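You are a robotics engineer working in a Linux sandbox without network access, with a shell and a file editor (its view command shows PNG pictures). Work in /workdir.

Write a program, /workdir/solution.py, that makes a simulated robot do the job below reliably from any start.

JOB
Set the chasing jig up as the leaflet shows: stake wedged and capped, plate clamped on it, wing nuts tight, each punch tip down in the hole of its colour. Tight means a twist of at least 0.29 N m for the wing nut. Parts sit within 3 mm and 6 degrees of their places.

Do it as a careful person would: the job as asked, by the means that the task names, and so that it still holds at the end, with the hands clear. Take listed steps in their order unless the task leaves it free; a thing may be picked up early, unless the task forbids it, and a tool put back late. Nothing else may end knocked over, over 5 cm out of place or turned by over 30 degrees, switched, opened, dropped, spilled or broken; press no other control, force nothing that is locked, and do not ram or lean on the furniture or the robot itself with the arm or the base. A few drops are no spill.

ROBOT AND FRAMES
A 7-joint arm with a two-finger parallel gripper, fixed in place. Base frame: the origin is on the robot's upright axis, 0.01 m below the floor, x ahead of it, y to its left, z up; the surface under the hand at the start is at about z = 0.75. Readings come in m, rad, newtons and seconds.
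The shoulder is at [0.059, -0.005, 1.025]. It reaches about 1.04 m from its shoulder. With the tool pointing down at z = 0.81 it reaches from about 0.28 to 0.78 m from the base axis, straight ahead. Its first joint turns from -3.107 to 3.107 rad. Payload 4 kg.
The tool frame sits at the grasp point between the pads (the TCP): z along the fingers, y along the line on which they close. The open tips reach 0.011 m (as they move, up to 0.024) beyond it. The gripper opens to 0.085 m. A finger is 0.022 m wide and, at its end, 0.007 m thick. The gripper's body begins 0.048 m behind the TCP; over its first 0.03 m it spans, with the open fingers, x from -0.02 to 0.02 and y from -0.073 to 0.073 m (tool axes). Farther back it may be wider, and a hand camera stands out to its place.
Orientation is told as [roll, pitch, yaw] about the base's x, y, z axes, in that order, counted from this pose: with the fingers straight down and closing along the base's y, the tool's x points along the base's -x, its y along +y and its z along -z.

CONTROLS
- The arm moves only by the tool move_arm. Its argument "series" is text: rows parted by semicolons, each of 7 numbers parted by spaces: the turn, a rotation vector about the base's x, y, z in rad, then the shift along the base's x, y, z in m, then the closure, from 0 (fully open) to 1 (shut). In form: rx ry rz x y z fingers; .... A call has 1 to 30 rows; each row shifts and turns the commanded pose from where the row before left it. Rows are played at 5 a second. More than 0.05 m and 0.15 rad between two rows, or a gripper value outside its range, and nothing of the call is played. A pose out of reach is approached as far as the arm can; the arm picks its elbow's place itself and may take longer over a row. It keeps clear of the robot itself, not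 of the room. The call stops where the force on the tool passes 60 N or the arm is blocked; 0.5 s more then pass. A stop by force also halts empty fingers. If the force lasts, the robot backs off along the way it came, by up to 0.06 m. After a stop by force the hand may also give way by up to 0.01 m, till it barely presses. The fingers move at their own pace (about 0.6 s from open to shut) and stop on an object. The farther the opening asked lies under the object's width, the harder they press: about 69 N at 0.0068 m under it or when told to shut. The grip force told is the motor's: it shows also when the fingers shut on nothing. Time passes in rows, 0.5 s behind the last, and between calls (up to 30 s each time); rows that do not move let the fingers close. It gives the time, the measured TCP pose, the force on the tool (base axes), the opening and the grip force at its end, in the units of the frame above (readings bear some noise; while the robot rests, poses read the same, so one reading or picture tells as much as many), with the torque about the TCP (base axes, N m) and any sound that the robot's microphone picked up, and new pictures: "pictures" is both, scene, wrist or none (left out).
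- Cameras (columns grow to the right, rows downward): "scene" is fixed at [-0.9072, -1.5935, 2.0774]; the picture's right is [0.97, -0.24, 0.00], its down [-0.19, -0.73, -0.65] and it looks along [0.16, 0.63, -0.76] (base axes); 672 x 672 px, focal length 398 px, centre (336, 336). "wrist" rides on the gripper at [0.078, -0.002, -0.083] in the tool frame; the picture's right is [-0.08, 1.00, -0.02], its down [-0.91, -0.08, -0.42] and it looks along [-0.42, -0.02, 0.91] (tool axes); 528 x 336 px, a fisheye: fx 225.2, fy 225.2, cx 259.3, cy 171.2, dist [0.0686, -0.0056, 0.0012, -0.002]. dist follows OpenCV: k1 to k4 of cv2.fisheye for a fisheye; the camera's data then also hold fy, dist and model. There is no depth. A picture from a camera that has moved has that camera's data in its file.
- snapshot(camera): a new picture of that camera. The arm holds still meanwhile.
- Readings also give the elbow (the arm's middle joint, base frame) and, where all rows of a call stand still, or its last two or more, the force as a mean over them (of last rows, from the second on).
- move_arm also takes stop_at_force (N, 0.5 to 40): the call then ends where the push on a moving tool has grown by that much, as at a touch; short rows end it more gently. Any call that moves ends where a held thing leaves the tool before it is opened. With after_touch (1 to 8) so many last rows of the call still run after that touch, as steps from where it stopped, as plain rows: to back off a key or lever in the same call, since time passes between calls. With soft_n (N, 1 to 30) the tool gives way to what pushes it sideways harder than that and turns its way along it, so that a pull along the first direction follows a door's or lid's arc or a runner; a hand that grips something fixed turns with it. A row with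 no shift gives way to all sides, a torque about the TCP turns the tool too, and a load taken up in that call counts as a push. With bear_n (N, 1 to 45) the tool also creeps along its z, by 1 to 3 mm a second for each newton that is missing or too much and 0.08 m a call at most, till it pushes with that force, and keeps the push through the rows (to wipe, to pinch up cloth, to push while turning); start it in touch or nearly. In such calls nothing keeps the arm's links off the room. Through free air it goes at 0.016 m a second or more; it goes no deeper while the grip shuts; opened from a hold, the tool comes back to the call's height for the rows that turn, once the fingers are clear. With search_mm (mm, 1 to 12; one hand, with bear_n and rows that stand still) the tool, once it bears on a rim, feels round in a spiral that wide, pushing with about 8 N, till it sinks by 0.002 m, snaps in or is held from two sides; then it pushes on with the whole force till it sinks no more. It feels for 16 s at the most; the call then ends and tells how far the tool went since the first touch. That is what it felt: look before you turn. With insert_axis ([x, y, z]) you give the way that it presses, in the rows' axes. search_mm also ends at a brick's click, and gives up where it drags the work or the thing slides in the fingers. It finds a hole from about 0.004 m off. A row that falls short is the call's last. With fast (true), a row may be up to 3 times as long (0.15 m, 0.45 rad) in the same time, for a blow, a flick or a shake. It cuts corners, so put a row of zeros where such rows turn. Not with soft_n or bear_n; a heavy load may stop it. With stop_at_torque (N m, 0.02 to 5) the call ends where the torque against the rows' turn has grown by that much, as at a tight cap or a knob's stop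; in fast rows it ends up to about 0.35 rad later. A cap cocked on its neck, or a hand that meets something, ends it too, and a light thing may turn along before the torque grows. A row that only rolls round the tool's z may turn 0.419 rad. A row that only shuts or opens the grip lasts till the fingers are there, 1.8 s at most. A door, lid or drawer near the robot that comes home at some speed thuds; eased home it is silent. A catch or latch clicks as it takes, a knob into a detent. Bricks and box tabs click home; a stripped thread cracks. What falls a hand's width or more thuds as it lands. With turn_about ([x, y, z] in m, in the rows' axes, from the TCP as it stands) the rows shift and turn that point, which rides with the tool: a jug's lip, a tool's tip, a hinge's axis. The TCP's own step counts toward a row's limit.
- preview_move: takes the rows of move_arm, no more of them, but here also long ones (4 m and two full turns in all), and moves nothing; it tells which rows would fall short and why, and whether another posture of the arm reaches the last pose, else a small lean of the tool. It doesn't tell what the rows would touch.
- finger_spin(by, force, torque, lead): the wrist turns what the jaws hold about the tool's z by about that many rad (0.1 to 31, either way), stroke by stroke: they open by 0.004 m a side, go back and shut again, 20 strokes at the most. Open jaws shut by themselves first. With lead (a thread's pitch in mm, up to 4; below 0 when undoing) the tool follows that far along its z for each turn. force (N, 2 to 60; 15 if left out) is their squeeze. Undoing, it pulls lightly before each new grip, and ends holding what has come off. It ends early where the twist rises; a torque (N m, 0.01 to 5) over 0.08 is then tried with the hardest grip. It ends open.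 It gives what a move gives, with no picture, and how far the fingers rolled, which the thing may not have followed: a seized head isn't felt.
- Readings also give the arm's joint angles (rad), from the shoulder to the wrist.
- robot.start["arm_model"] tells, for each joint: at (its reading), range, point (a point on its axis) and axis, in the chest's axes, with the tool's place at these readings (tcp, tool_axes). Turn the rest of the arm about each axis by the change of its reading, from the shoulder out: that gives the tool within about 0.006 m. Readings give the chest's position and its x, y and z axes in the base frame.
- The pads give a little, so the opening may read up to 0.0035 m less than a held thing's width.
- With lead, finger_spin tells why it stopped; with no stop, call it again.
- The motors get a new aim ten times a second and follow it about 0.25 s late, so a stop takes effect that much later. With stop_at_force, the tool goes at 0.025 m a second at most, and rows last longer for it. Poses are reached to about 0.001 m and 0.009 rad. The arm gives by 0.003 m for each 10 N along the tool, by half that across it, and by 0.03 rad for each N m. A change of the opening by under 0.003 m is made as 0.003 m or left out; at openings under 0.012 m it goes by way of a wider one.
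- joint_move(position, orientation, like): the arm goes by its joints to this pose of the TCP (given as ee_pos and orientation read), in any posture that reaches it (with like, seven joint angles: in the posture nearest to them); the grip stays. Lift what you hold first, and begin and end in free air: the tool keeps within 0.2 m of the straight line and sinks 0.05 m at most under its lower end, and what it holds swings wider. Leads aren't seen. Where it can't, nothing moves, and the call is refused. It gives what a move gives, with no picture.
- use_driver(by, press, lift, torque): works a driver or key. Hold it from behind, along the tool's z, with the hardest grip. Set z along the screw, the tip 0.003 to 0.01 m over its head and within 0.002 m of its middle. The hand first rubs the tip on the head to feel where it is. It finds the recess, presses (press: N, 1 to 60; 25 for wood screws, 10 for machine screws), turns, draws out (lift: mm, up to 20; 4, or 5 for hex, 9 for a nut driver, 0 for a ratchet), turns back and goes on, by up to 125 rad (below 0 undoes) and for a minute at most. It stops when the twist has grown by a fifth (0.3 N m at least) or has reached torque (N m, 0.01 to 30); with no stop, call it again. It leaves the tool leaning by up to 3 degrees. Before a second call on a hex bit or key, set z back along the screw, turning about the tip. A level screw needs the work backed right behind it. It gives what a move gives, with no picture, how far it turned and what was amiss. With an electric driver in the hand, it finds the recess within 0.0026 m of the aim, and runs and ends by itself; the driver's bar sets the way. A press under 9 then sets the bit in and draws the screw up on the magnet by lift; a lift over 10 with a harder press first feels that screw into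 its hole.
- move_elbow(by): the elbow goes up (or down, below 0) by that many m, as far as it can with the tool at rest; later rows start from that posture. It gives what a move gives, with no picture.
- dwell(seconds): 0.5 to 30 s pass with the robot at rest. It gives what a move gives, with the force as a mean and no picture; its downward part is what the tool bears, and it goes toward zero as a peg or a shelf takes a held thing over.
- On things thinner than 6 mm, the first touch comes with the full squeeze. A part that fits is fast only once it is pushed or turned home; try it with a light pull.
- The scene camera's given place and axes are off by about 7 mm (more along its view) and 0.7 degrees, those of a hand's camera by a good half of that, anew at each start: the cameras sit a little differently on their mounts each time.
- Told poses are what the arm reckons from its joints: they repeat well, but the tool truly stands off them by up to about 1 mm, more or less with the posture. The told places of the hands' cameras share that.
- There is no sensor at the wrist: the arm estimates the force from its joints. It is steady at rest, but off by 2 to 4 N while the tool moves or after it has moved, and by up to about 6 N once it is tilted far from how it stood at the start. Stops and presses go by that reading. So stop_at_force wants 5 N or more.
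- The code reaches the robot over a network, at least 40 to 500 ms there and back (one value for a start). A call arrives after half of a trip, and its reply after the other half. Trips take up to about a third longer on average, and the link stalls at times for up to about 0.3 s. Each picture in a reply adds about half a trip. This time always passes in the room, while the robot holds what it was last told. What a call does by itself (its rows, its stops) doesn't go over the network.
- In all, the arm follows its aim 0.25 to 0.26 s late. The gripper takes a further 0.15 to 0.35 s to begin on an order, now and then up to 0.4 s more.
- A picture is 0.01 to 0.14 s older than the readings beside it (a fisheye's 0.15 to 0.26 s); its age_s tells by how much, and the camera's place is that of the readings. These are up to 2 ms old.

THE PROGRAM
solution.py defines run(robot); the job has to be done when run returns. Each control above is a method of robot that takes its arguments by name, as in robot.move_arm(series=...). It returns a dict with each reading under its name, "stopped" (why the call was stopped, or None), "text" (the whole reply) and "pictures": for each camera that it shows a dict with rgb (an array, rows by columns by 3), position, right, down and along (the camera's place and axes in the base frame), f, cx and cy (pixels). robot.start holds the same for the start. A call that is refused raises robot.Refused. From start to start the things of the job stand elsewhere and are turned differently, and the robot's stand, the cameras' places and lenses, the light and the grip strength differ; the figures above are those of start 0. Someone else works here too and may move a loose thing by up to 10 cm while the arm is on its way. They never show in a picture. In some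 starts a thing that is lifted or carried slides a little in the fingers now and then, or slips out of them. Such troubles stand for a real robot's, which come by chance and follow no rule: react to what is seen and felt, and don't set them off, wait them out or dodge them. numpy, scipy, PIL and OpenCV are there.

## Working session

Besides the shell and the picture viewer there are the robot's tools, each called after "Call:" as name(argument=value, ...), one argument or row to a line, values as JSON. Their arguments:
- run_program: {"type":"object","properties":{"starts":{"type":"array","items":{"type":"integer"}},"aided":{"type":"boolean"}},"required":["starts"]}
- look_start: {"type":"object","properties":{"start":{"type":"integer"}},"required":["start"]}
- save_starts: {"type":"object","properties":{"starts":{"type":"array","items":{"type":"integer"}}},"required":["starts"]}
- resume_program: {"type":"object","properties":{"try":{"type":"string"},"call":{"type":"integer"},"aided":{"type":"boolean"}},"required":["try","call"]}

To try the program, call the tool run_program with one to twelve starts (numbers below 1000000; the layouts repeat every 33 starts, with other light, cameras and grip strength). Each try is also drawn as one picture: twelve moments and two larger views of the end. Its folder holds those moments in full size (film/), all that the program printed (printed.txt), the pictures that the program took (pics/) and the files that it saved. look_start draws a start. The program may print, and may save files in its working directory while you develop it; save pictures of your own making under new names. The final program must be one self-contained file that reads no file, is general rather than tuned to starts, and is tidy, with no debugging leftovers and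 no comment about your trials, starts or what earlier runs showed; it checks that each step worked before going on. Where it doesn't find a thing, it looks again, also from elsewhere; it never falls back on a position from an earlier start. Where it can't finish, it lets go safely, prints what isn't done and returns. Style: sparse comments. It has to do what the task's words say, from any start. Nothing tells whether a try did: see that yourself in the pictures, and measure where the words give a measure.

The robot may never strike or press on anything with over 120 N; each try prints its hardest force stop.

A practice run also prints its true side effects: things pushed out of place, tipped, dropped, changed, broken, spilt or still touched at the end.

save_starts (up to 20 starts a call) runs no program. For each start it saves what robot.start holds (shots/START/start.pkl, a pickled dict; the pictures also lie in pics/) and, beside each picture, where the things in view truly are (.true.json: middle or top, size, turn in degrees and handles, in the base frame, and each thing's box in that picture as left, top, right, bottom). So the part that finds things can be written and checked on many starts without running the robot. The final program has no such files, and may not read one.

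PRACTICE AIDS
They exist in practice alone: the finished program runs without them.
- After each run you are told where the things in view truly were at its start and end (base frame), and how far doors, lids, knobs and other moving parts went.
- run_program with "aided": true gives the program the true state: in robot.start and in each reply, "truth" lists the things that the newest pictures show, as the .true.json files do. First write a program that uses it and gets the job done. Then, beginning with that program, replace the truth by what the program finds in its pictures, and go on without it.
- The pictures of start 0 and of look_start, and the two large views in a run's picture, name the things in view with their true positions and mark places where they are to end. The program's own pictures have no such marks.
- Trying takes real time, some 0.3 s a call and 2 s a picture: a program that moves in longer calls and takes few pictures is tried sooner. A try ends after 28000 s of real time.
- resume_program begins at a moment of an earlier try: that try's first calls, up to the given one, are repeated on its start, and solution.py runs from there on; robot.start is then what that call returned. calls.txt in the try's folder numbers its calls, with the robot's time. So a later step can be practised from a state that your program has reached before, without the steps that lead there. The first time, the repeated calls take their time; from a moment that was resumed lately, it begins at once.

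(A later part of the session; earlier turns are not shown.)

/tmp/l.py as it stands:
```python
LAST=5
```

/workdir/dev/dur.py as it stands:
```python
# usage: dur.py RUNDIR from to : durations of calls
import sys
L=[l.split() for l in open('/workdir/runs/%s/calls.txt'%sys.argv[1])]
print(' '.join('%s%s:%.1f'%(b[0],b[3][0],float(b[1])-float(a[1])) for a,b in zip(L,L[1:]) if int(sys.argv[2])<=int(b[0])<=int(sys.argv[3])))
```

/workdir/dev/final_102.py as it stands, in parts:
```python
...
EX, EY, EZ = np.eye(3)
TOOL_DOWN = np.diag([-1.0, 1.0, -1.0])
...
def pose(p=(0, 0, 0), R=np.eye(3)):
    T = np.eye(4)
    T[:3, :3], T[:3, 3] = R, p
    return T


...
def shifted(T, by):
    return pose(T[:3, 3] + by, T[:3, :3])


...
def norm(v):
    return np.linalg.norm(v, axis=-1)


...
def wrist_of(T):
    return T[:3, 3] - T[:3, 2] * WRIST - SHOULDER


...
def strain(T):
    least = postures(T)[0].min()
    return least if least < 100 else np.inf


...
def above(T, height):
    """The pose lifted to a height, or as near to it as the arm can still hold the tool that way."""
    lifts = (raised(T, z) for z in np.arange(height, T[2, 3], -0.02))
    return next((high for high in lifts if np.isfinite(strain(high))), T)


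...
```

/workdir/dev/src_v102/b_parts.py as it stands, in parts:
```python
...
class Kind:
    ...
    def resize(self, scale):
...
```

View /workdir/pics/m.png

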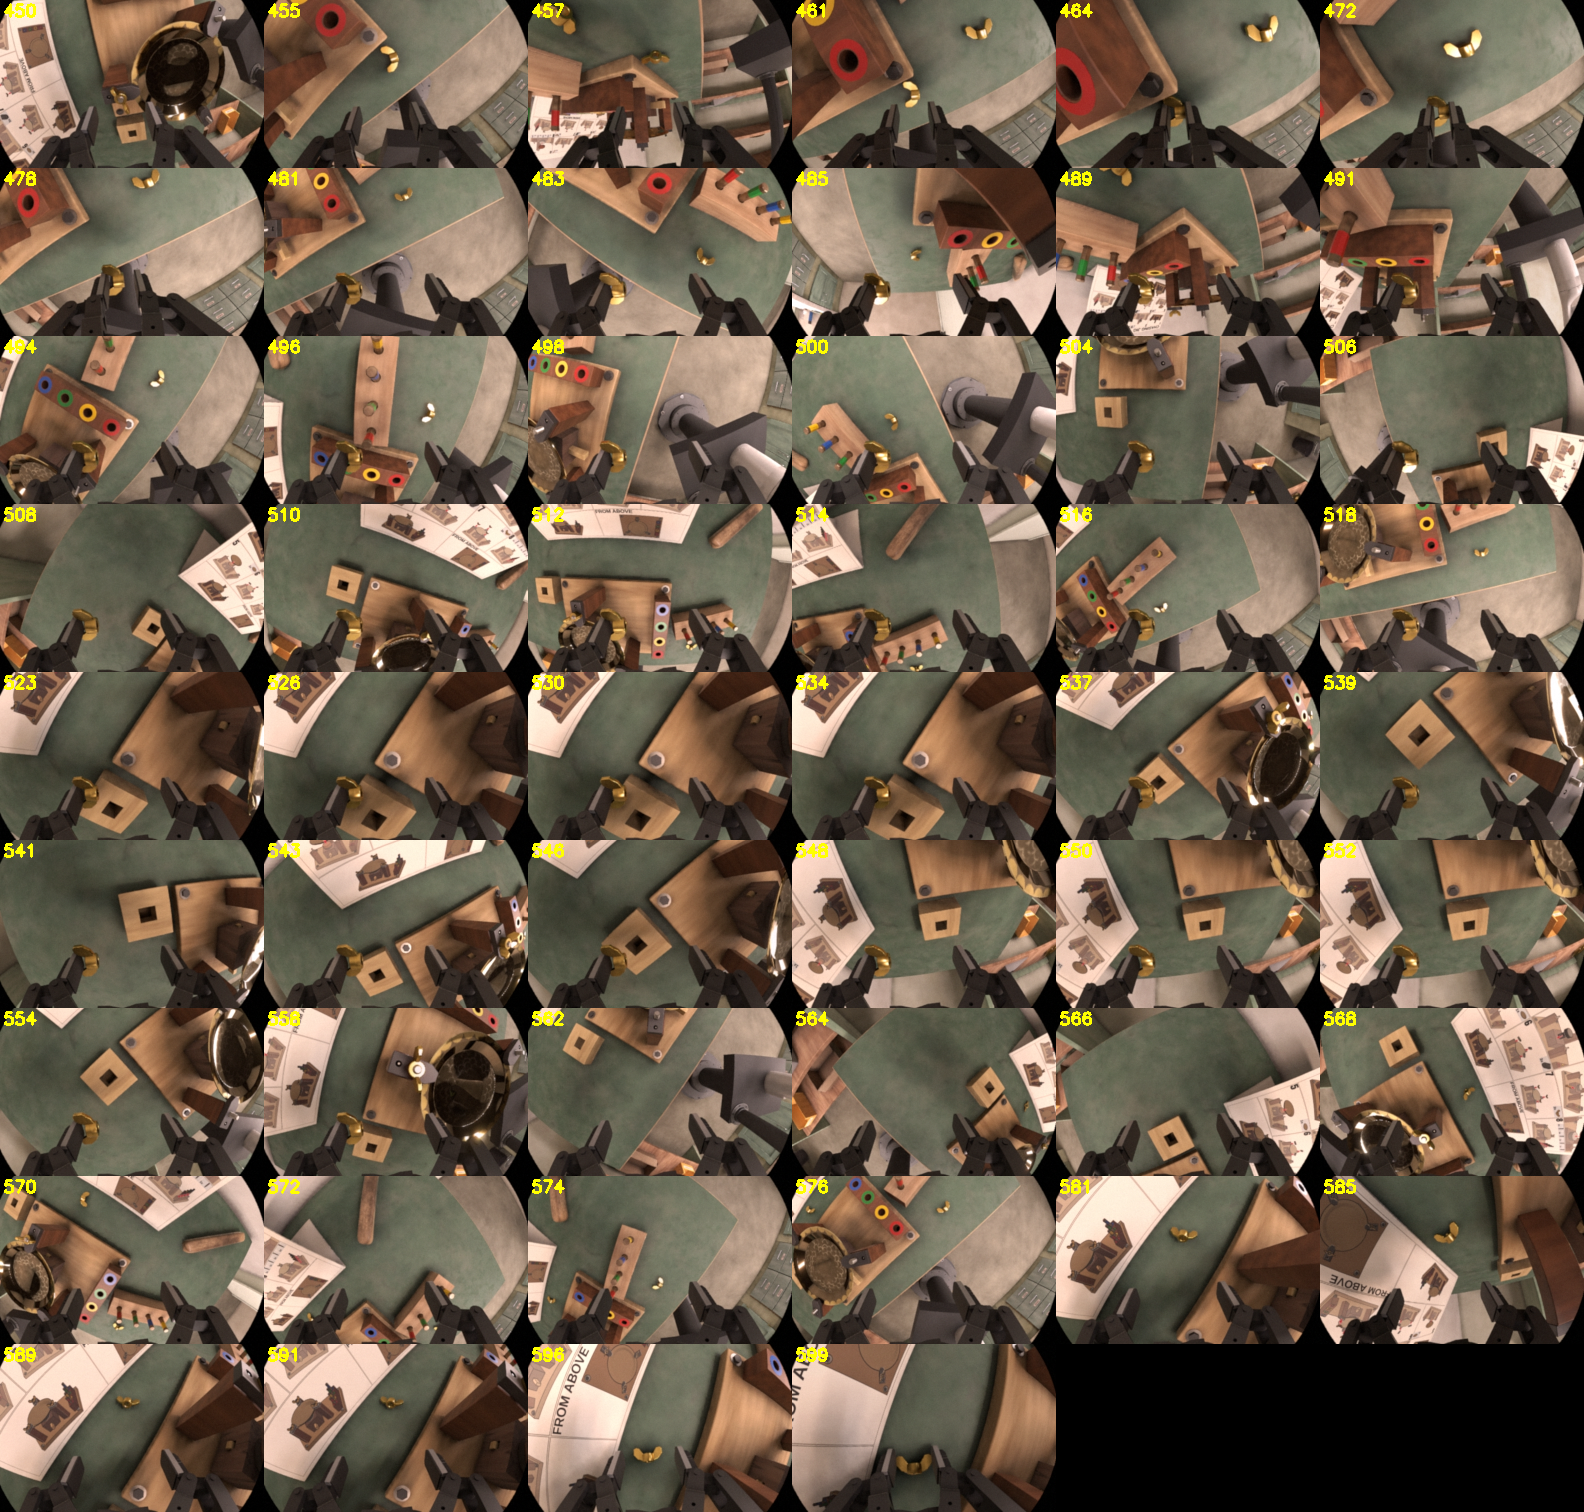

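```bash
cd /workdir && python3 - <<'E'
import cv2,numpy as np
I=[]
for n,(x,y) in [(455,(250,120)),(461,(240,190)),(464,(240,230)),(472,(240,230)),(478,(230,230)),(481,(180,240)),(506,(180,240)),(599,(245,240))]:
    im=cv2.imread('runs/102_start3119/pics/%03d_wrist.png'%n)[y-50:y+50,x-60:x+60]
    im=cv2.resize(im,None,fx=3.2,fy=3.2,interpolation=cv2.INTER_CUBIC); im=np.uint8(255*(im/255)**0.7)
    cv2.putText(im,str(n),(3,16),0,.55,(0,255,255),2); I.append(im)
cv2.imwrite('pics/m.png',np.vstack([np.hstack(I[:4]),np.hstack(I[4:])]))
E
sed -n '/NUT/p' src/b_parts.py; grep -n "def nut" -A16 src/b_parts.py; grep -n "def finger_outlines" -A22 src/*.py
```

```text
NUT = Kind("wing nut", 3, draw_nut, 1.5, [(0, 0, 180), (90, 0, 360), (90, 17, 360), (90, -17, 360),
KINDS = [JIG, STAKE, WEDGE, CAP, PLATE, DOG, NUT, PUNCH, STAND, KEEPER]
src/a_geom.py:177:def finger_outlines(gap):
src/a_geom.py-178-    """Outlines (y, z in mm, tool frame) and half widths of the links of one finger."""
src/a_geom.py-179-    a = np.arctan2(37, 44) - np.arcsin((gap / MM / 2 - 5.7) / 57.5)
src/a_geom.py-180-    c, s = np.cos(a), np.sin(a)
src/a_geom.py-181-    y, tip = gap / MM / 2, 44 * c + 37 * s - 33
src/a_geom.py-182-    ky, kz = 30.6 + 31.5 * c + 3.7 * s, -83.5 + 31.5 * s - 3.7 * c
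src/a_geom.py-183-    return [
src/a_geom.py-184-        ([(y, tip), (y + 7.5, tip), (y + 7.5, tip - 38), (y, tip - 38)], 11),
src/a_geom.py-185-        ([(y + 7, tip - 4), (y + 14, tip - 20), (y + 14, tip - 45), (y + 7, tip - 45)], 8),
src/a_geom.py-186-        ([(y + 1, tip - 39), (y + 14, tip - 38), (y + 30, tip - 46), (ky + 7, kz + 3),
src/a_geom.py-187-          (ky + 5, kz - 6), (30, -90), (7, -78)], 19.5),
src/a_geom.py-188-    ]
src/a_geom.py-189-
src/a_geom.py-190-
src/a_geom.py-191-def gripper_solids(gap):
src/a_geom.py-192-    solids = [np.array(list(itertools.product((-30, 30), (-38, 38), (-63, -75)))) * MM]
src/a_geom.py-193-    for outline, half in finger_outlines(gap):
src/a_geom.py-194-        for side in (-1, 1):
src/a_geom.py-195-            solids.append(np.array([(x, side * y, z) for y, z in outline for x in (-half, half)]) * MM)
src/a_geom.py-196-    return solids
```

View /workdir/pics/m.png

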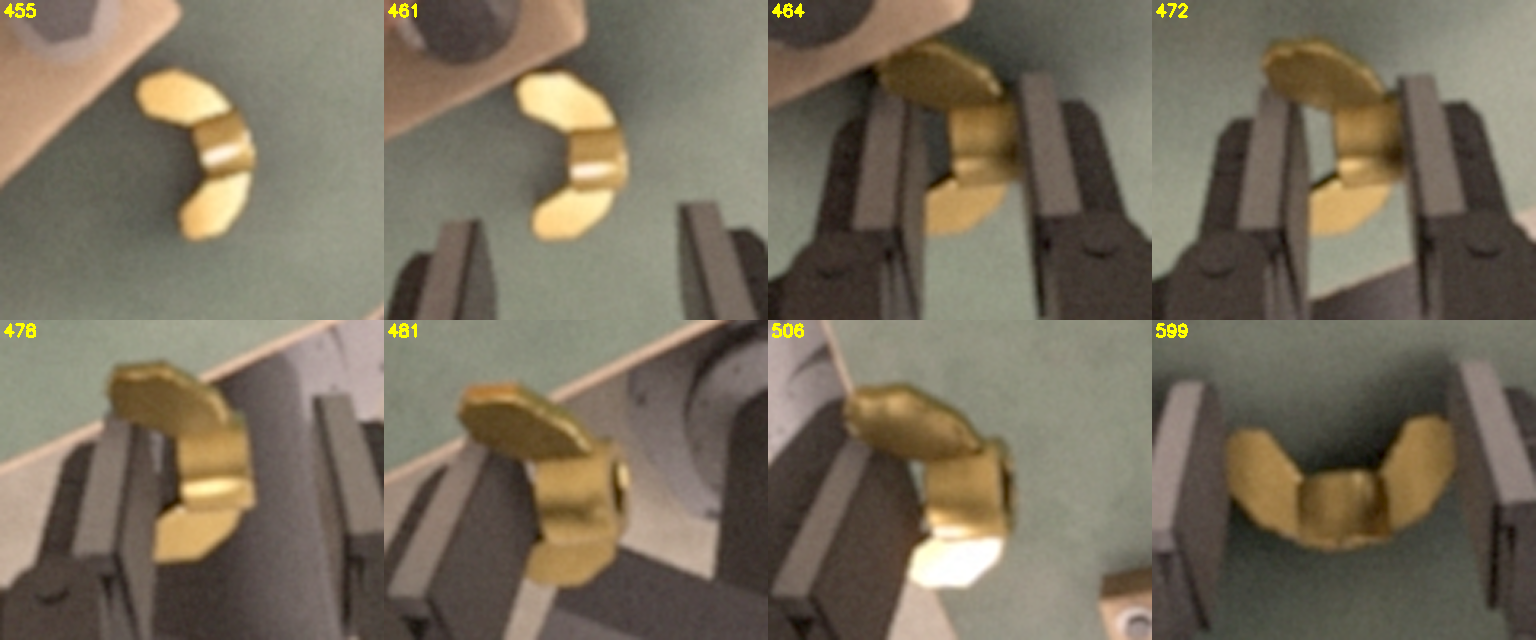

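```bash
cd /workdir && cat > solution.py <<'E'
def run(robot):
    s = robot.start
    print(s["text"])
    r = robot.snapshot(camera="wrist")
E
cat runs/102_start3119/pics/599_wrist.json | tr -d ' \n'
```

```text
{"position":[0.484,0.6278,0.8683],"right":[-0.3385,-0.94,0.0424],"down":[-0.9392,0.3403,0.0465],"along":[-0.0581,-0.0241,-0.9981],"f":230.6,"cx":254.7,"cy":164.2,"fy":230.6,"dist":[0.0896,-0.0108,-0.0043,-0.001],"model":"fisheye","age_s":0.188}
```

Call:
resume_program(
  try="102_start3119",
  call=544,
)

```text
start 3119: the program ran to its end; ended at 1413 s after 1 calls; force stops 0; side effects: cb nut2 is still touched; picture: runs/107_start3119/film.png
truly, at the start (base frame, m): round steel stake middle [0.151, 0.777, 0.78], turned -31.0 degrees; pale wedge middle [-0.046, 0.715, 0.75], turned -95.0 degrees; leather cap middle [0.041, 0.798, 0.749], turned -140.0 degrees; fish scale plate middle [0.096, 0.569, 0.749], turned -16.0 degrees; clamp dog middle [0.739, 0.196, 0.745], turned 3.0 degrees; clamp dog middle [0.167, 0.396, 0.745], turned -21.0 degrees; clamp dog middle [0.429, 0.239, 0.745], turned -101.0 degrees; red banded punch middle [0.513, 0.332, 0.797], turned 168.0 degrees; yellow banded punch middle [0.638, 0.275, 0.797], turned 126.0 degrees; green banded punch middle [0.555, 0.313, 0.797], turned -59.0 degrees; blue banded punch middle [0.596, 0.294, 0.797], turned -61.0 degrees; wing nut middle [0.496, 0.212, 0.748], turned 143.0 degrees; wing nut middle [0.375, 0.253, 0.748], turned -151.0 degrees; stake keeper middle [0.212, 0.674, 0.76], turned -37.0 degrees
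truly, at the end (base frame, m): pale wedge middle [0.299, 0.451, 0.797], turned -37.0 degrees; fish scale plate middle [0.311, 0.465, 0.87], turned -39.0 degrees; clamp dog middle [0.35, 0.374, 0.885], turned -67.0 degrees; clamp dog middle [0.211, 0.479, 0.885], turned 172.0 degrees; yellow banded punch middle [0.638, 0.275, 0.797], turned 126.0 degrees; blue banded punch middle [0.596, 0.294, 0.797], turned -61.0 degrees; wing nut middle [0.439, 0.643, 0.762], turned 74.0 degrees; leaflet middle [0.535, 0.751, 0.876], turned -39.0 degrees; stake keeper middle [0.212, 0.674, 0.76], turned -37.0 degrees; punch stand middle [0.576, 0.304, 0.766], turned -25.0 degrees; chasing beater middle [0.852, 0.507, 0.761], turned 7.0 degrees
time: 1412.3
ee_pos: [0.4428, 0.6421, 0.7806]
orientation: [0.002, 0.352, 2.87]
ft_force: [-0.6, -0.5, -2.6]
mean force: [-0.61, -0.5, -2.63]
torque: [-0.11, -0.2, -0.11]
finger_gap: 0.0417
grip_force: 56.9
joint angles: [1.171, 1.395, -0.03, 0.265, 0.382, 1.447, -1.489]
elbow: [0.2258, 0.3789, 1.0989]
joints allow a turn about the tool's z of: [1.571, -4.538]
chest position: [0.0, -0.0002, 1.0249]
chest axes: [[1.0, 0.0, 0.0], [0.0, 1.0, 0.0], [0.0, 0.0, 1.0]]
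```

```bash
cd /workdir && cp dev/final_102.py solution.py && python3 - <<'E'
from solution import *
T=pose([0.4428, 0.6421, 0.7806], Rotation.from_euler("xyz",[0.002, 0.352, 2.87]).as_matrix()@TOOL_DOWN)
for dz in (-0.015,0,0.002):
    S=shifted(T,EZ*dz); print(dz,norm(wrist_of(S)),strain(S),above(S,1.0)[:3,3])
E
cat dev/hooks.py dev/exp.sh dev/res.sh dev/inject.py dev/inj.sh
```

```text
-0.015 0.7281053268615152 inf [0.4428 0.6421 0.7656]
0 0.7289005694601572 inf [0.4428 0.6421 0.7806]
0.002 0.729029855296319 inf [0.4428 0.6421 0.7826]

# ---- dev hooks
import pickle, time
np.set_printoptions(precision=4,suppress=True,linewidth=200)
_log=open('log.txt','w'); _calls=[0]; _truth=[None]
def log(*a): print('[%d]'%_calls[0],*a,file=_log,flush=True)
class Spy:
    def __init__(s,r): s._r=r; s.start=r.start if 'wrist' in r.start['pictures'] else dict(r.start,pictures=r.snapshot(camera='wrist')['pictures']); s.Refused=r.Refused; s._f=open('trace.txt','w'); _truth[0]=r.start.get('truth')
    def __getattr__(s,n):
        f=getattr(s._r,n)
        def g(**k):
            _calls[0]+=1
            try: d=f(**k)
            except s.Refused as e:
                print(_calls[0],n,'REFUSED',e,file=s._f,flush=True); raise
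            if d.get('truth'): _truth[0]=d['truth']
            o={a:b for a,b in k.items() if a!='series'}
            if 'series' in k:
                r=np.array([[float(x) for x in row.split()] for row in k['series'].split(';')]); o['n']=len(r); o['d']=(r[:,3:6].sum(0)*1000).round(1).tolist(); o['g']=round(float(85*(1-r[-1,6])),1)
            skip=('text','truth','pictures','chest position','chest axes','elbow','wrist','scene','time')
            print(_calls[0],n,o,'->',' '.join(f'{a[:12]}={b}' for a,b in d.items() if a not in skip and b is not None),file=s._f,flush=True)
            return d
        return g
_look=Arm.look
def _saved_look(self):
    v=_look(self); v.n=_calls[0]
    w=dict(self.reply['pictures']['wrist']); w['png']=cv2.imencode('.png',w.pop('rgb'))[1]
    pickle.dump(dict(w=w,tool=v.tool,gap=v.gap,mount=v.optics.mount.copy(),green=v.optics.green,truth=self.reply.get('truth')),open('v%04d.pkl'%_calls[0],'wb'))
    return v
Arm.look=_saved_look
def truth(name): return [t for t in _truth[0] or [] if name in t['name']]
def tr(name,near=None):
    L=truth(name)
    if near is not None and L: L=[min(L,key=lambda t:norm(np.array(t['centre'])-near))]
    return [(t['centre'],t['yaw'],t['tilt'],t['foot_top_z']) for t in L]
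TN={'keeper':'keeper','stake':'steel','wedge':'wedge','cap':'cap','plate':'plate','dog':'dog','wing nut':'nut','punch stand':'stand','punch':'banded'}
def terr(t):
    L=[x for x in _truth[0] or [] if TN[t.kind.name] in x['name']]
    if not L: return ''
    x=min(L,key=lambda x:norm(x['centre']-t.middle)); y=yaw_of(t.T) if abs(t.T[2,2])>.7 else bearing(t.T[:3,2])
    return '| err %s yaw %.1f tilt %s %s'%(((t.middle-x['centre'])*1000).round(1),wrap(y-x['yaw']*DEG,np.pi/2)/DEG,x['tilt'],x['name'][:3] if t.kind is PUNCH else '')
def describe(t): return 'rest %d/%d'%(round(np.arccos(np.clip(t.T[2,2],-1,1))/DEG),0 if upright(t.T) else round(np.arctan2(t.T[2,1],-t.T[2,0])/DEG))
def draw(view,things):
    pickle.dump((JIG.mm/MM,[(t.kind.name,t.T) for t in things]),open('d%04d.pkl'%view.n,'wb'))
import zlib,base64,traceback
def save_state(job,i):
    b=job.bench; th=lambda L:[(t.kind.name,{k:v for k,v in vars(t).items() if k!='kind'}) for t in L]
    d=dict(i=i,s=JIG.mm/MM,optics=vars(job.arm.optics),closure=job.arm.closure,job={k:v for k,v in vars(job).items() if k not in('arm','bench','views','held')},
        bench={k:v for k,v in vars(b).items() if k not in('grid','placed','loose')},placed=th(b.placed),loose=th(b.loose),
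        views=[({k:x for k,x in vars(v).items() if k in('told','tool','gap','focal','centre','lens','n')},cv2.imencode('.jpg',v.rgb.astype(np.uint8))[1]) for v in job.views])
    open('state_%02d_%d.bin'%(i,_calls[0]),'wb').write(base64.b64encode(zlib.compress(pickle.dumps(d))))
def load_state(job,text):
    d=pickle.loads(zlib.decompress(base64.b64decode(text))); K={k.name:k for k in KINDS}
    for k in KINDS: k.resize(d['s'])
    def th(L):
        out=[Thing(K[n],v['T']) for n,v in L]
        for t,(n,v) in zip(out,L): vars(t).update(v)
        return out
    vars(job.arm.optics).update(d['optics']); job.arm.closure=d['closure']; vars(job).update(d['job'])
    job.bench=Bench.__new__(Bench); job.bench.grid=level_grid(d['bench']['jig'][:3,3],0.85,CELL); vars(job.bench).update(d['bench']); job.bench.placed=th(d['placed']); job.bench.loose=th(d['loose']); job.views=[]
    for a,j in d['views']:
        v=View.__new__(View); vars(v).update(a); v.rgb=cv2.imdecode(j,1).astype(np.float32); v.optics=job.arm.optics; job.views.append(v)
    if 'ring_colours' in d['job']:
        job.bench.ring_colours=unit(np.array(d['job']['ring_colours']))
        for t in job.bench.loose:
            if t.kind is PUNCH: t.hole=job.bench.hole_for(t,job.views)
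    if 'odd' not in d['bench']: job.bench.chart(job.views)
    if 'first_clutter' not in d['bench']: job.bench.first_clutter=job.bench.clutter
    return d['i']
STATE=None

def keep_case(job,view):
    h=job.held
    pickle.dump(dict(s=JIG.mm/MM,kind=h.thing.kind.name,hold=h.hold,ref=getattr(h,'ref',None),n=view.n,others=[(t.kind.name,t.T) for t in job.bench.others(h.thing)]),open('c%04d.pkl'%view.n,'wb'))
LAST=99
def dev_begin(job,steps):
    return steps[:LAST][load_state(job,STATE) if STATE else 0:]
def dev_step(job,steps):
    i=[n for n,_ in job.steps()].index(steps[0][0])
    if i==1: log('jig',job.bench.jig[:3,3],yaw_of(job.bench.jig)/DEG,JIG.mm/MM)
    if i>1: save_state(job,i)
    log('=====',i,steps[0][0],'t',job.arm.reply['time'],'cpu',round(time.process_time()))
def dev_end(job):
    log('===== end t',job.arm.reply['time'])
    if _truth[0] and job.bench:
        with contextlib.suppress(Trouble):
            job.arm.jaws(OPEN); job.look_down(apply(job.bench.jig,[0,-.03,.1]),(.3,))
        for t in job.bench.placed[1:]: log('END',t.kind.name,terr(t))
#!/bin/bash
# builds solution.py = library + dev hooks + experiment file(s)
cd /workdir; cat src/[a-y]_*.py dev/hooks.py "$@" > solution.py; python3 -m py_compile solution.py
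#!/bin/bash
# res.sh RUNDIR STEP [extra files] : builds solution.py that resumes from the saved state
cd /workdir; f=$(ls runs/$1/state_$2_*.bin | head -1); echo "STATE='$(cat $f)'" > /tmp/state.py; shift; shift
dev/exp.sh /tmp/state.py "$@"; echo $f

# practice only: lets go of parts on their way, to exercise the recovery
_carry=Handler.carry; _attempt=Job.attempt; _inj=dict(todo=False,rng=None,skip=()); TRIES=7
DROP=(STAKE,WEDGE,CAP,PLATE,DOG,NUT,PUNCH)
def _drop_carry(self,*targets):
    arm,th=self.arm,self.held.thing
    rng=_inj['rng']=_inj['rng'] or np.random.default_rng(int(JIG.mm*1e9)%9973)
    T=self.held.tool_for(targets[0]); final=norm(T[:2,3]-self.bench.jig[:2,3])<0.22 and T[2,3]>self.bench.z+0.06
    if _inj['todo'] and th.kind in DROP and (final or rng.random()<.6):
        A,stops,B=self.route(T,[self.held.tool_for(x) for x in targets[1:]],self.terrain(th))
        if stops:
            _inj['todo']=False; u=rng.random(); way=unit((T-A)[:3,3]*[1,1,0])*0.01
            if u<.3: P=between(arm.aim,A,.005); arm.line(P[int(np.sqrt(u/.3)*(len(P)-1))]); way=way*0
            else:
                arm.line(A); Q=np.array([arm.joints]+list(stops)); f=((u-.3)/.7)**1.5*.85*len(stops)
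                for q in list(Q[1:int(f)+1])+[Q[int(f)]+(f%1)*(Q[int(f)+1]-Q[int(f)])]: arm.swing(q)
            c=arm.closure; S=arm.aim; w=S[:3,:3]@rng.normal(0,[.02,.04,.02]); arm.closure=max(0,1-(arm.gap+(.03 if th.kind is PLATE else .012))/OPEN)
            arm.play([shifted(turned(S,w*k,S[:3,3]),(way+EZ*.003)*k) for k in (1,2,3,4)]); arm.play([arm.aim]*2); arm.closure=c; arm.play([arm.aim])
            log('INJECT',th.kind.name,round(u,2)); raise Trouble('injected')
    _carry(self,*targets)
def _go_on(self,step):
    name=getattr(step,'func',step).__name__
    if name in _inj['skip']+('tighten_nut','review'): return
    _inj['todo']=name=='start_nut' or np.random.default_rng(_calls[0]).random()<.5
    try: _attempt(self,step)
    except Trouble as e:
        key={'stake':'steel','feed_wedge':'wedge','drive_wedge':'wedge','lay_plate':'plate','centre_plate':'plate','start_nut':'nut','punch':'banded'}.get(name,name)
        self.withdraw(); self.arm.robot.snapshot(camera='scene')
        log('FAILED',name,e,[(apply(inv(self.bench.jig),c).round(3).tolist(),t) for c,_,t,_ in tr(key)])
        order=['stake','feed_wedge','drive_wedge','cap','lay_plate','centre_plate']
        _inj['skip']+=('drive_wedge',) if 'wedge' in name else tuple(order) if name in order else (name,)+('start_nut',)*(name=='dog') if name!='punch' else ()
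Handler.carry=_drop_carry; Job.attempt=_go_on
for d in /workdir/runs/$1_*; do echo "## $d"; grep -E "INJECT|FAILED|Error" $d/log.txt | cut -c1-230 | awk '/INJECT/{printf "%s %s %s; ",$1,$3,$NF} /FAILED|Error/{print ""; print $0}'; echo; done
```

```bash
cd /workdir && echo "LAST=11" > /tmp/l.py && dev/exp.sh /tmp/l.py && python3 dev/dur.py 102_start3128 195 1140 | fold -w 4000 | head -c 9000
```

```text
195m:1.3 196m:0.8 197m:2.7 198m:1.3 199m:0.8 200m:1.2 201m:1.6 202j:2.4 203j:1.8 204j:2.0 205j:1.7 206m:0.9 207m:0.9 208m:1.3 209m:0.9 210m:1.4 211m:1.3 212m:6.6 213m:1.4 214m:1.3 215m:1.8 216j:2.6 217m:0.9 218j:4.8 219m:0.9 220j:5.3 221m:0.9 222m:6.9 223j:2.5 224m:0.8 225m:0.9 226j:8.4 227m:0.8 228j:4.8 229m:0.8 230j:2.7 231m:0.9 232j:3.2 233m:0.8 234j:2.5 235m:0.9 236j:2.7 237m:0.9 238j:3.8 239m:0.8 240j:3.3 241m:0.9 242j:30.9 243j:2.5 244m:1.2 245m:0.9 246j:4.7 247m:0.9 248m:2.4 249j:6.6 250m:1.1 251m:0.9 252j:2.3 253m:0.9 254j:8.6 255m:0.9 256j:12.1 257m:1.1 258m:0.9 259m:2.8 260j:2.9 261m:1.0 262m:0.9 263m:1.8 264j:7.1 265m:1.1 266m:0.9 267j:2.2 268m:0.9 269m:10.2 270j:4.2 271m:1.7 272m:0.8 273j:9.7 274m:0.9 275j:2.6 276m:0.9 277m:1.8 278j:2.1 279j:2.1 280m:0.9 281m:7.6 282j:3.7 283m:1.1 284m:0.8 285j:6.2 286m:0.9 287j:14.9 288m:0.8 289j:2.0 290m:0.8 291j:1.3 292m:0.9 293j:1.2 294m:0.9 295j:9.1 296m:1.6 297j:16.0 298m:0.9 299j:3.5 300m:0.9 301j:3.5 302m:0.9 303j:2.6 304m:0.9 305j:3.2 306m:1.6 307j:2.8 308m:0.9 309j:3.6 310m:0.9 311j:3.3 312m:0.9 313j:33.1 314m:0.9 315j:6.4 316m:0.9 317j:4.1 318m:0.9 319j:3.3 320m:1.6 321j:3.0 322m:0.9 323j:3.4 324m:1.7 325j:3.6 326m:1.0 327j:3.2 328m:0.9 329j:36.8 330j:6.7 331m:1.5 332m:0.9 333j:10.3 334m:0.9 335j:3.0 336m:0.9 337j:1.2 338m:0.9 339j:10.3 340m:0.9 341m:4.3 342j:9.0 343m:1.9 344m:0.9 345m:2.9 346j:2.9 347m:1.1 348m:0.8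 349m:2.4 350j:2.6 351m:1.1 352m:0.9 353j:1.2 354m:0.9 355j:11.8 356m:0.9 357j:4.3 358m:0.9 359j:6.8 360m:0.9 361j:2.4 362m:0.9 363j:9.7 364m:0.9 365j:12.7 366m:1.0 367m:1.0 368j:4.2 369m:0.9 370j:6.8 371m:0.9 372j:2.4 373m:0.8 374j:11.2 375m:0.9 376j:10.4 377m:0.8 378j:3.6 379m:0.9 380j:1.2 381m:0.9 382j:9.2 383m:0.9 384j:4.8 385m:0.9 386m:2.8 387j:5.5 388m:1.7 389m:0.9 390m:3.2 391j:4.3 392m:0.9 393m:0.8 394m:7.6 395j:13.8 396m:1.7 397m:0.9 398m:2.1 399j:9.2 400m:1.5 401m:0.9 402j:2.6 403m:0.9 404j:2.5 405j:2.1 406m:0.9 407m:8.0 408j:2.4 409j:2.2 410m:1.3 411m:0.9 412j:6.1 413m:0.9 414j:14.6 415m:0.9 416j:1.7 417m:0.9 418j:1.3 419m:0.9 420j:1.2 421m:0.9 422j:8.9 423m:0.9 424j:15.8 425m:0.9 426m:1.5 427j:8.9 428m:0.9 429m:0.9 430j:4.2 431m:0.9 432j:13.2 433m:0.8 434m:7.8 435j:6.1 436m:1.7 437m:0.9 438m:4.9 439j:6.0 440m:1.1 441m:0.9 442m:2.0 443j:11.7 444m:1.3 445m:1.0 446j:1.2 447m:0.9 448m:8.3 449j:3.9 450m:0.9 451j:4.0 452m:0.9 453j:3.0 454m:0.9 455j:5.1 456m:0.9 457j:2.9 458m:0.9 459j:2.6 460m:0.9 461j:3.4 462m:0.9 463j:3.7 464m:0.9 465j:32.5 466j:2.5 467m:0.9 468m:2.2 469j:10.9 470m:0.9 471m:0.9 472j:2.3 473m:0.9 474m:3.2 475j:5.9 476m:1.3 477m:0.8 478m:12.6 479j:2.1 480j:2.1 481m:0.9 482j:3.9 483m:0.9 484j:5.9 485m:0.9 486j:3.3 487j:2.6 488m:0.9 489j:4.4 490m:0.9 491j:4.2 492m:0.8 493j:3.3 494m:0.9 495j:3.2 496m:0.9 497j:31.0 498m:0.9 499j:4.8 500j:4.3 501m:0.9 502m:1.3 503j:2.3 504j:2.4 505m:0.9 506m:0.9 507j:2.1 508m:0.9 509m:2.3 510j:3.5 511m:0.9 512m:2.7 513m:1.2 514m:0.9 515m:1.4 516m:1.6 517j:1.8 518j:1.9 519j:1.6 520j:1.8 521m:0.9 522m:0.9 523m:1.3 524m:0.9 525m:2.4 526m:1.4 527m:6.4 528m:1.5 529m:1.3 530m:1.3 531m:0.9 532j:6.1 533j:5.8 534m:1.4 535m:0.9 536m:2.6 537j:1.7 538m:0.9 539j:3.0 540m:0.9 541j:3.9 542m:0.9 543j:11.7 544m:0.9 545j:12.2 546j:2.1 547m:0.9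 548j:3.7 549m:0.9 550j:3.0 551m:0.9 552j:3.1 553m:1.7 554j:2.8 555m:0.9 556j:3.3 557m:1.6 558j:3.5 559m:0.9 560j:3.2 561m:0.9 562j:31.9 563j:3.0 564m:1.1 565m:0.9 566j:1.8 567m:0.9 568j:1.2 569m:0.9 570j:1.2 571m:0.8 572j:7.7 573m:0.8 574j:5.3 575m:0.9 576j:4.8 577m:0.9 578j:9.9 579m:0.9 580j:12.4 581j:2.2 582m:0.9 583j:3.5 584m:0.9 585j:3.0 586m:0.9 587j:3.0 588m:1.6 589j:2.5 590m:0.9 591j:3.1 592m:0.9 593j:3.9 594m:0.8 595j:3.3 596m:0.9 597j:31.1 598j:2.1 599m:0.9 600m:0.9 601j:10.3 602m:0.8 603j:2.9 604m:0.8 605m:1.8 606j:3.8 607m:0.9 608m:0.9 609m:7.8 610j:2.1 611j:2.2 612m:0.8 613j:5.3 614m:0.9 615j:3.3 616j:2.5 617m:0.8 618m:1.0 619j:10.8 620m:0.9 621j:2.8 622m:0.9 623j:3.4 624m:0.9 625m:7.9 626j:4.0 627m:1.3 628m:0.9 629m:2.0 630j:3.7 631m:1.3 632m:0.9 633m:2.5 634j:2.5 635m:1.3 63
6m:0.9 637j:2.4 638m:0.9 639j:10.5 640m:0.8 641j:5.3 642m:0.8 643j:3.3 644j:2.3 645m:0.8 646j:2.9 647m:0.8 648m:1.8 649j:3.8 650m:0.9 651m:0.9 652m:8.1 653j:2.4 654j:2.4 655m:0.9 656j:11.0 657m:0.8 658j:3.7 659m:0.9 660j:14.4 661j:2.7 662m:0.9 663j:3.8 664m:0.9 665j:3.5 666m:0.9 667j:2.8 668m:0.9 669j:3.3 670m:1.6 671j:4.5 672m:0.9 673j:3.5 674m:0.9 675j:3.3 676m:0.9 677j:31.2 678m:0.8 679j:7.7 680m:0.9 681j:5.0 682m:0.9 683j:5.0 684m:0.9 685j:2.9 686m:0.8 687j:3.4 688m:1.6 689j:3.4 690m:0.9 691j:3.7 692m:0.9 693j:32.1 694j:2.4 695m:0.9 696m:2.9 697j:11.0 698m:1.1 699m:0.9 700m:1.2 701j:2.6 702m:0.9 703m:0.8 704m:2.5 705j:4.6 706m:1.1 707m:0.9 708j:9.3 709m:0.9 710j:6.0 711m:0.9 712j:9.1 713m:0.9 714j:2.7 715m:0.9 716j:3.9 717m:0.8 718m:8.3 719j:3.6 720m:1.9 721m:0.9 722j:10.8 723m:0.9 724m:5.8 725j:4.2 726m:2.3 727m:0.8 728m:6.5 729j:3.9 730m:1.5 731m:0.9 732m:7.6 733j:2.9 734m:1.1 735m:0.9 736j:6.5 737m:0.9 738j:10.7 739m:0.9 740j:3.5 741m:0.8 742m:4.5 743j:9.8 744m:1.5 745m:0.8 746j:2.7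 747m:0.9 748j:2.5 749j:2.1 750m:0.9 751j:9.7 752m:0.8 753j:19.2 754m:0.9 755m:2.2 756j:3.3 757m:1.5 758m:0.9 759m:3.8 760j:7.4 761m:1.4 762m:0.9 763j:3.3 764m:0.9 765m:8.6 766j:2.5 767j:2.4 768m:0.9 769j:2.9 770j:2.0 771m:0.9 772j:4.5 773m:0.9 774m:1.9 775j:6.1 776j:6.1 777m:0.9 778j:7.7 779m:0.9 780j:5.5 781m:0.9 782j:4.1 783m:0.9 784j:3.2 785m:1.0 786j:34.2 787m:1.1 788m:0.9 789j:3.4 790m:0.9 791m:1.3 792j:2.5 793m:0.9 794m:0.9 795m:3.3 796j:5.2 797m:1.3 798m:0.9 799j:7.1 800m:0.9 801m:4.4 802j:5.9 803j:5.9 804m:1.9 805m:0.8 806j:10.8 807m:0.9 808j:2.8 809m:0.9 810j:1.2 811m:0.9 812m:10.8 813j:3.7 814m:1.7 815m:0.9 816m:1.7 817j:7.9 818m:1.1 819m:0.9 820j:2.6 821m:0.9 822m:2.4 823j:4.9 824m:1.1 825m:0.9 826m:7.4 827j:4.2 828m:1.1 829m:0.9 830m:2.0 831j:9.2 832m:1.5 833m:0.9 834j:2.7 835m:0.9 836j:3.8 837m:0.9 838m:7.5 839j:3.5 840m:1.1 841m:0.8 842j:8.7 843m:0.9 844m:0.8 845m:2.0 846j:5.6 847m:0.9 848m:0.9 849m:1.9 850j:4.4 851m:0.9 852m:0.8 853j:3.0 854m:0.9 855j:9.0 856j:2.3 857m:0.9 858j:12.9 859m:1.1 860m:0.9 861m:1.6 862j:3.4 863m:1.0 864m:0.9 865m:2.5 866j:6.4 867m:1.1 868m:0.8 869m:1.3 870j:2.6 871m:0.9 872m:0.9 873m:8.0 874j:5.1 875m:0.8 876j:15.2 877m:0.9 878j:4.2 879m:0.8 880j:12.9 881m:0.9 882j:3.7 883m:0.9 884j:4.5 885m:0.9 886j:4.2 887m:0.9 888j:3.2 889m:0.9 890j:3.1 891m:0.9 892j:36.2 893j:6.8 894m:1.9 895m:0.8 896m:2.7 897j:3.1 898m:1.1 899m:0.9 900j:2.0 901m:0.9 902j:1.2 903m:0.9 904m:10.7 905j:3.5 906j:3.5 907m:0.9 908j:4.6 909m:0.9 910j:5.1 911m:0.8 912j:5.4 913j:4.4 914m:0.9 915j:3.2 916j:2.3 917m:0.9 918j:3.5 919m:0.9 920j:3.3 921m:0.9 922j:3.9 923m:0.9 924j:31.7 925j:2.5 926m:0.9 927m:2.6 928j:10.2 929m:0.9 930j:2.7 931m:0.9 932j:3.9 933m:0.9 934j:6.9 935j:2.3 936m:1.0 937j:3.6 938m:0.9 939j:5.6 940m:1.0 941m:0.9 942j:2.3 943m:0.9 944j:3.0 945m:0.9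 946j:9.3 947j:2.4 948m:0.9 949j:3.9 950m:0.9 951j:8.6 952m:0.9 953j:12.2 954j:2.9 955m:0.9 956j:3.3 957m:0.9 958j:5.1 959m:0.9 960j:9.3 961m:0.9 962j:4.1 963m:0.9 964j:3.2 965m:0.9 966j:3.2 967m:0.9 968j:5.6 969j:4.4 970m:0.9 971j:32.7 972j:3.1 973m:1.7 974j:2.2 975m:0.8 976j:1.5 977m:0.8 978j:1.5 979m:0.8 980j:9.6 981m:0.9 982j:3.8 983m:0.8 984j:4.0 985m:0.9 986j:1.4 987m:0.9 988j:1.3 989m:0.9 990j:9.4 991m:0.9 992m:2.4 993j:3.5 994m:0.9 995m:0.9 996m:1.8 997j:3.5 998m:1.0 999m:0.9 1000j:1.4 1001m:0.9 1002j:9.9 1003m:0.9 1004j:2.1 1005m:0.9 1006j:1.4 1007m:0.9 1008j:1.4 1009m:0.9 1010j:11.5 1011m:0.9 1012j:2.1 1013m:0.9 1014j:1.4 1015m:0.9 1016j:1.5 1017m:0.9 1018m:12.5 1019m:1.5 1020j:2.2 1021m:1.0 1022m:2.7 1023m:6.7 1024m:4.3 1025m:1.9 1026m:1.7 1027j:3.1 1028m:0.9 1029j:5.0 1030m:0.9 1031j:7.1 1032m:0.9 1033j:12.6 1034m:1.1 1035j:11.4 1036m:0.9 1037j:14.9 1038m:1.1 1039j:9.3 1040m:0.9 1041m:2.0 1042j:10.5 1043m:0.9 1044j:6.4 1045m:0.8 1046m:9.7 1047j:6.7 1048m:1.1 1049m:0.8 1050j:4.0 1051m:0.9 1052j:1.4 1053m:0.9 1054j:1.4 1055m:0.9 1056m:10.1 1057j:4.0 1058m:1.1 1059m:0.9 1060j:4.2 1061m:0.8 1062m:2.1 1063j:3.5 1064m:1.0 1065m:0.9 1066j:1.6 1067m:0.9 1068j:7.9 1069m:0.
9 1070m:2.6 1071j:4.0 1072m:1.0 1073m:1.0 1074j:4.0 1075m:0.9 1076m:1.4 1077j:12.0 1078m:1.0 1079m:0.9 1080m:9.3 1081j:4.0 1082m:1.1 1083m:0.9 1084j:2.8 1085m:1.0 1086m:0.9 1087m:2.1 1088j:0.9 1089m:0.8 1090m:0.9 1091m:2.1 1092j:0.9 1093m:1.0 1094m:0.9 1095m:9.3 1096j:1.5 1097m:0.8 1098m:2.6 1099j:4.1 1100m:0.9 1101m:0.9 1102j:4.2 1103m:0.9 1104m:1.3 1105j:12.2 1106m:1.1 1107m:0.8 1108m:8.4 1109j:3.9 1110m:1.1 1111m:0.9 1112j:2.0 1113m:0.9 1114j:1.4 1115m:0.9 1116j:1.3 1117m:0.9 1118j:7.3 1119m:0.9 1120m:2.7 1121j:4.0 1122m:0.9 1123m:0.9 1124j:4.4 1125m:0.9 1126m:1.4 1127j:4.6 1128m:1.3 1129m:0.9 1130m:16.8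 1131m:1.5
```

Call:
run_program(
  starts=[3128],
)

```text
start 3128: the program ran to its end; ended at 594 s after 276 calls; force stops 0; side effects: none; picture: runs/108_start3128/film.png
truly, at the start (base frame, m): round steel stake middle [0.759, 0.313, 0.779], turned 81.0 degrees; pale wedge middle [0.688, 0.408, 0.752], turned -93.0 degrees; leather cap middle [0.576, 0.49, 0.751], turned 172.0 degrees; fish scale plate middle [0.528, 0.269, 0.751], turned 18.0 degrees; clamp dog middle [0.364, 0.017, 0.747], turned 10.0 degrees; clamp dog middle [0.721, -0.171, 0.747], turned -151.0 degrees; clamp dog middle [0.333, -0.182, 0.747], turned 115.0 degrees; red banded punch middle [0.514, -0.374, 0.795], turned 51.0 degrees; yellow banded punch middle [0.52, -0.333, 0.795], turned 8.0 degrees; green banded punch middle [0.527, -0.291, 0.795], turned 153.0 degrees; blue banded punch middle [0.534, -0.25, 0.795], turned -5.0 degrees; wing nut middle [0.3, -0.371, 0.75], turned -105.0 degrees; wing nut middle [0.517, -0.177, 0.75], turned -128.0 degrees; wing nut middle [0.643, -0.478, 0.75], turned 68.0 degrees; punch stand middle [0.524, -0.312, 0.767], turned -99.0 degrees; chasing beater middle [0.71, -0.418, 0.762], turned -43.0 degrees
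truly, at the end (base frame, m): pale wedge middle [0.51, 0.04, 0.795], turned -104.0 degrees; fish scale plate middle [0.527, 0.036, 0.862], turned 0.0 degrees; clamp dog middle [0.501, 0.125, 0.876], turned 107.0 degrees; clamp dog middle [0.463, -0.031, 0.876], turned -134.0 degrees; red banded punch middle [0.514, -0.374, 0.795], turned 51.0 degrees; yellow banded punch middle [0.52, -0.333, 0.795], turned 8.0 degrees; green banded punch middle [0.527, -0.291, 0.795], turned 153.0 degrees; blue banded punch middle [0.534, -0.25, 0.795], turned -5.0 degrees; wing nut middle [0.517, -0.177, 0.75], turned -128.0 degrees; wing nut middle [0.643, -0.478, 0.75], turned 68.0 degrees; punch stand middle [0.524, -0.312, 0.767], turned -99.0 degrees; stake keeper middle [0.736, 0.185, 0.761], turned -55.0 degrees
The chasing jig is set up.
```

```bash
cd /workdir && python3 - <<'E'
import glob,re,numpy as np,json
d='runs/102_start3128'
P=sorted(int(re.findall(r'(\d+)_wrist',f)[0]) for f in glob.glob(d+'/pics/*_wrist.png'))[1:]
L=[l.split() for l in open(d+'/calls.txt')]
C={int(b[0]):(b[3][0],float(b[1])-float(a[1])) for a,b in zip(L,L[1:])}
print(len(P),P[-1],max(C))
O=P[-1]-1120
def cost(c):
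    if c not in C or C[c][0]!='m': return 99
    t=C[c][1]; return (0 if t<1.05 else 1 if t<1.85 else 9)+(0.5 if C.get(c+1,('j',9))[0]=='m' and C[c+1][1]<1.05 else 0)
D=np.zeros(O+1);B=[]
for p in P:
    M=D[None,:]+np.where(np.arange(O+1)[:,None]>=np.arange(O+1)[None,:],0.3*(np.arange(O+1)[:,None]!=np.arange(O+1)[None,:]),1e9)
    B.append(M.argmin(1)); D=M.min(1)+[cost(p-o) for o in range(O+1)]
o=D.argmin(); print(D.min()); A=[]
for p,b in zip(P[::-1],B[::-1]): A.append((p,p-o)); o=b[o]
A=A[::-1]
for (p,c),(q,e) in zip(A,A[1:]):
    s=''.join(C[k][0] for k in range(c+1,e))
    if c>210 and (not re.fullmatch('m?j+m?',s) or q-e!=p-c): print(p,c,q,e,' '.join('%d%s:%.1f'%(k,*C[k]) for k in range(c+1,e+1)))
E
```

```text
394 1199 1131
30.900000000000023
252 217 255 219 218j:4.8 219m:0.9
261 225 264 227 226j:8.4 227m:0.8
276 239 279 241 240j:3.3 241m:0.9
279 241 284 245 242j:30.9 243j:2.5 244m:1.2 245m:0.9
292 253 295 255 254j:8.6 255m:0.9
302 262 307 266 263m:1.8 264j:7.1 265m:1.1 266m:0.9
315 274 318 276 275j:2.6 276m:0.9
328 286 331 288 287j:14.9 288m:0.8
341 298 344 300 299j:3.5 300m:0.9
356 312 359 314 313j:33.1 314m:0.9
373 328 378 332 329j:36.8 330j:6.7 331m:1.5 332m:0.9
386 340 391 344 341m:4.3 342j:9.0 343m:1.9 344m:0.9
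409 362 412 364 363j:9.7 364m:0.9
423 375 426 377 376j:10.4 377m:0.8
442 393 447 397 394m:7.6 395j:13.8 396m:1.7 397m:0.9
463 413 466 415 414j:14.6 415m:0.9
482 431 485 433 432j:13.2 433m:0.8
504 452 507 454 453j:3.0 454m:0.9
520 467 525 471 468m:2.2 469j:10.9 470m:0.9 471m:0.9
550 496 553 498 497j:31.0 498m:0.9
566 511 569 514 512m:2.7 513m:1.2 514m:0.9
569 514 577 522 515m:1.4 516m:1.6 517j:1.8 518j:1.9 519j:1.6 520j:1.8 521m:0.9 522m:0.9
577 522 586 531 523m:1.3 524m:0.9 525m:2.4 526m:1.4 527m:6.4 528m:1.5 529m:1.3 530m:1.3 531m:0.9
590 535 594 538 536m:2.6 537j:1.7 538m:0.9
617 561 622 565 562j:31.9 563j:3.0 564m:1.1 565m:0.9
653 596 658 600 597j:31.1 598j:2.1 599m:0.9 600m:0.9
690 632 695 636 633m:2.5 634j:2.5 635m:1.3 636m:0.9
723 664 726 666 665j:3.5 666m:0.9
752 692 756 695 693j:32.1 694j:2.4 695m:0.9
788 727 793 731 728m:6.5 729j:3.9 730m:1.5 731m:0.9
820 758 825 762 759m:3.8 760j:7.4 761m:1.4 762m:0.9
857 794 862 798 795m:3.3 796j:5.2 797m:1.3 798m:0.9
901 837 906 841 838m:7.5 839j:3.5 840m:1.1 841m:0.8
946 881 949 883 882j:3.7 883m:0.9
989 923 993 926 924j:31.7 925j:2.5 926m:0.9
1037 970 1041 973 971j:32.7 972j:3.1 973m:1.7
1085 1017 1096 1028 1018m:12.5 1019m:1.5 1020j:2.2 1021m:1.0 1022m:2.7 1023m:6.7 1024m:4.3 1025m:1.9 1026m:1.7 1027j:3.1 1028m:0.9
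1100 1032 1103 1034 1033j:12.6 1034m:1.1
1152 1083 1156 1086 1084j:2.8 1085m:1.0 1086m:0.9
```

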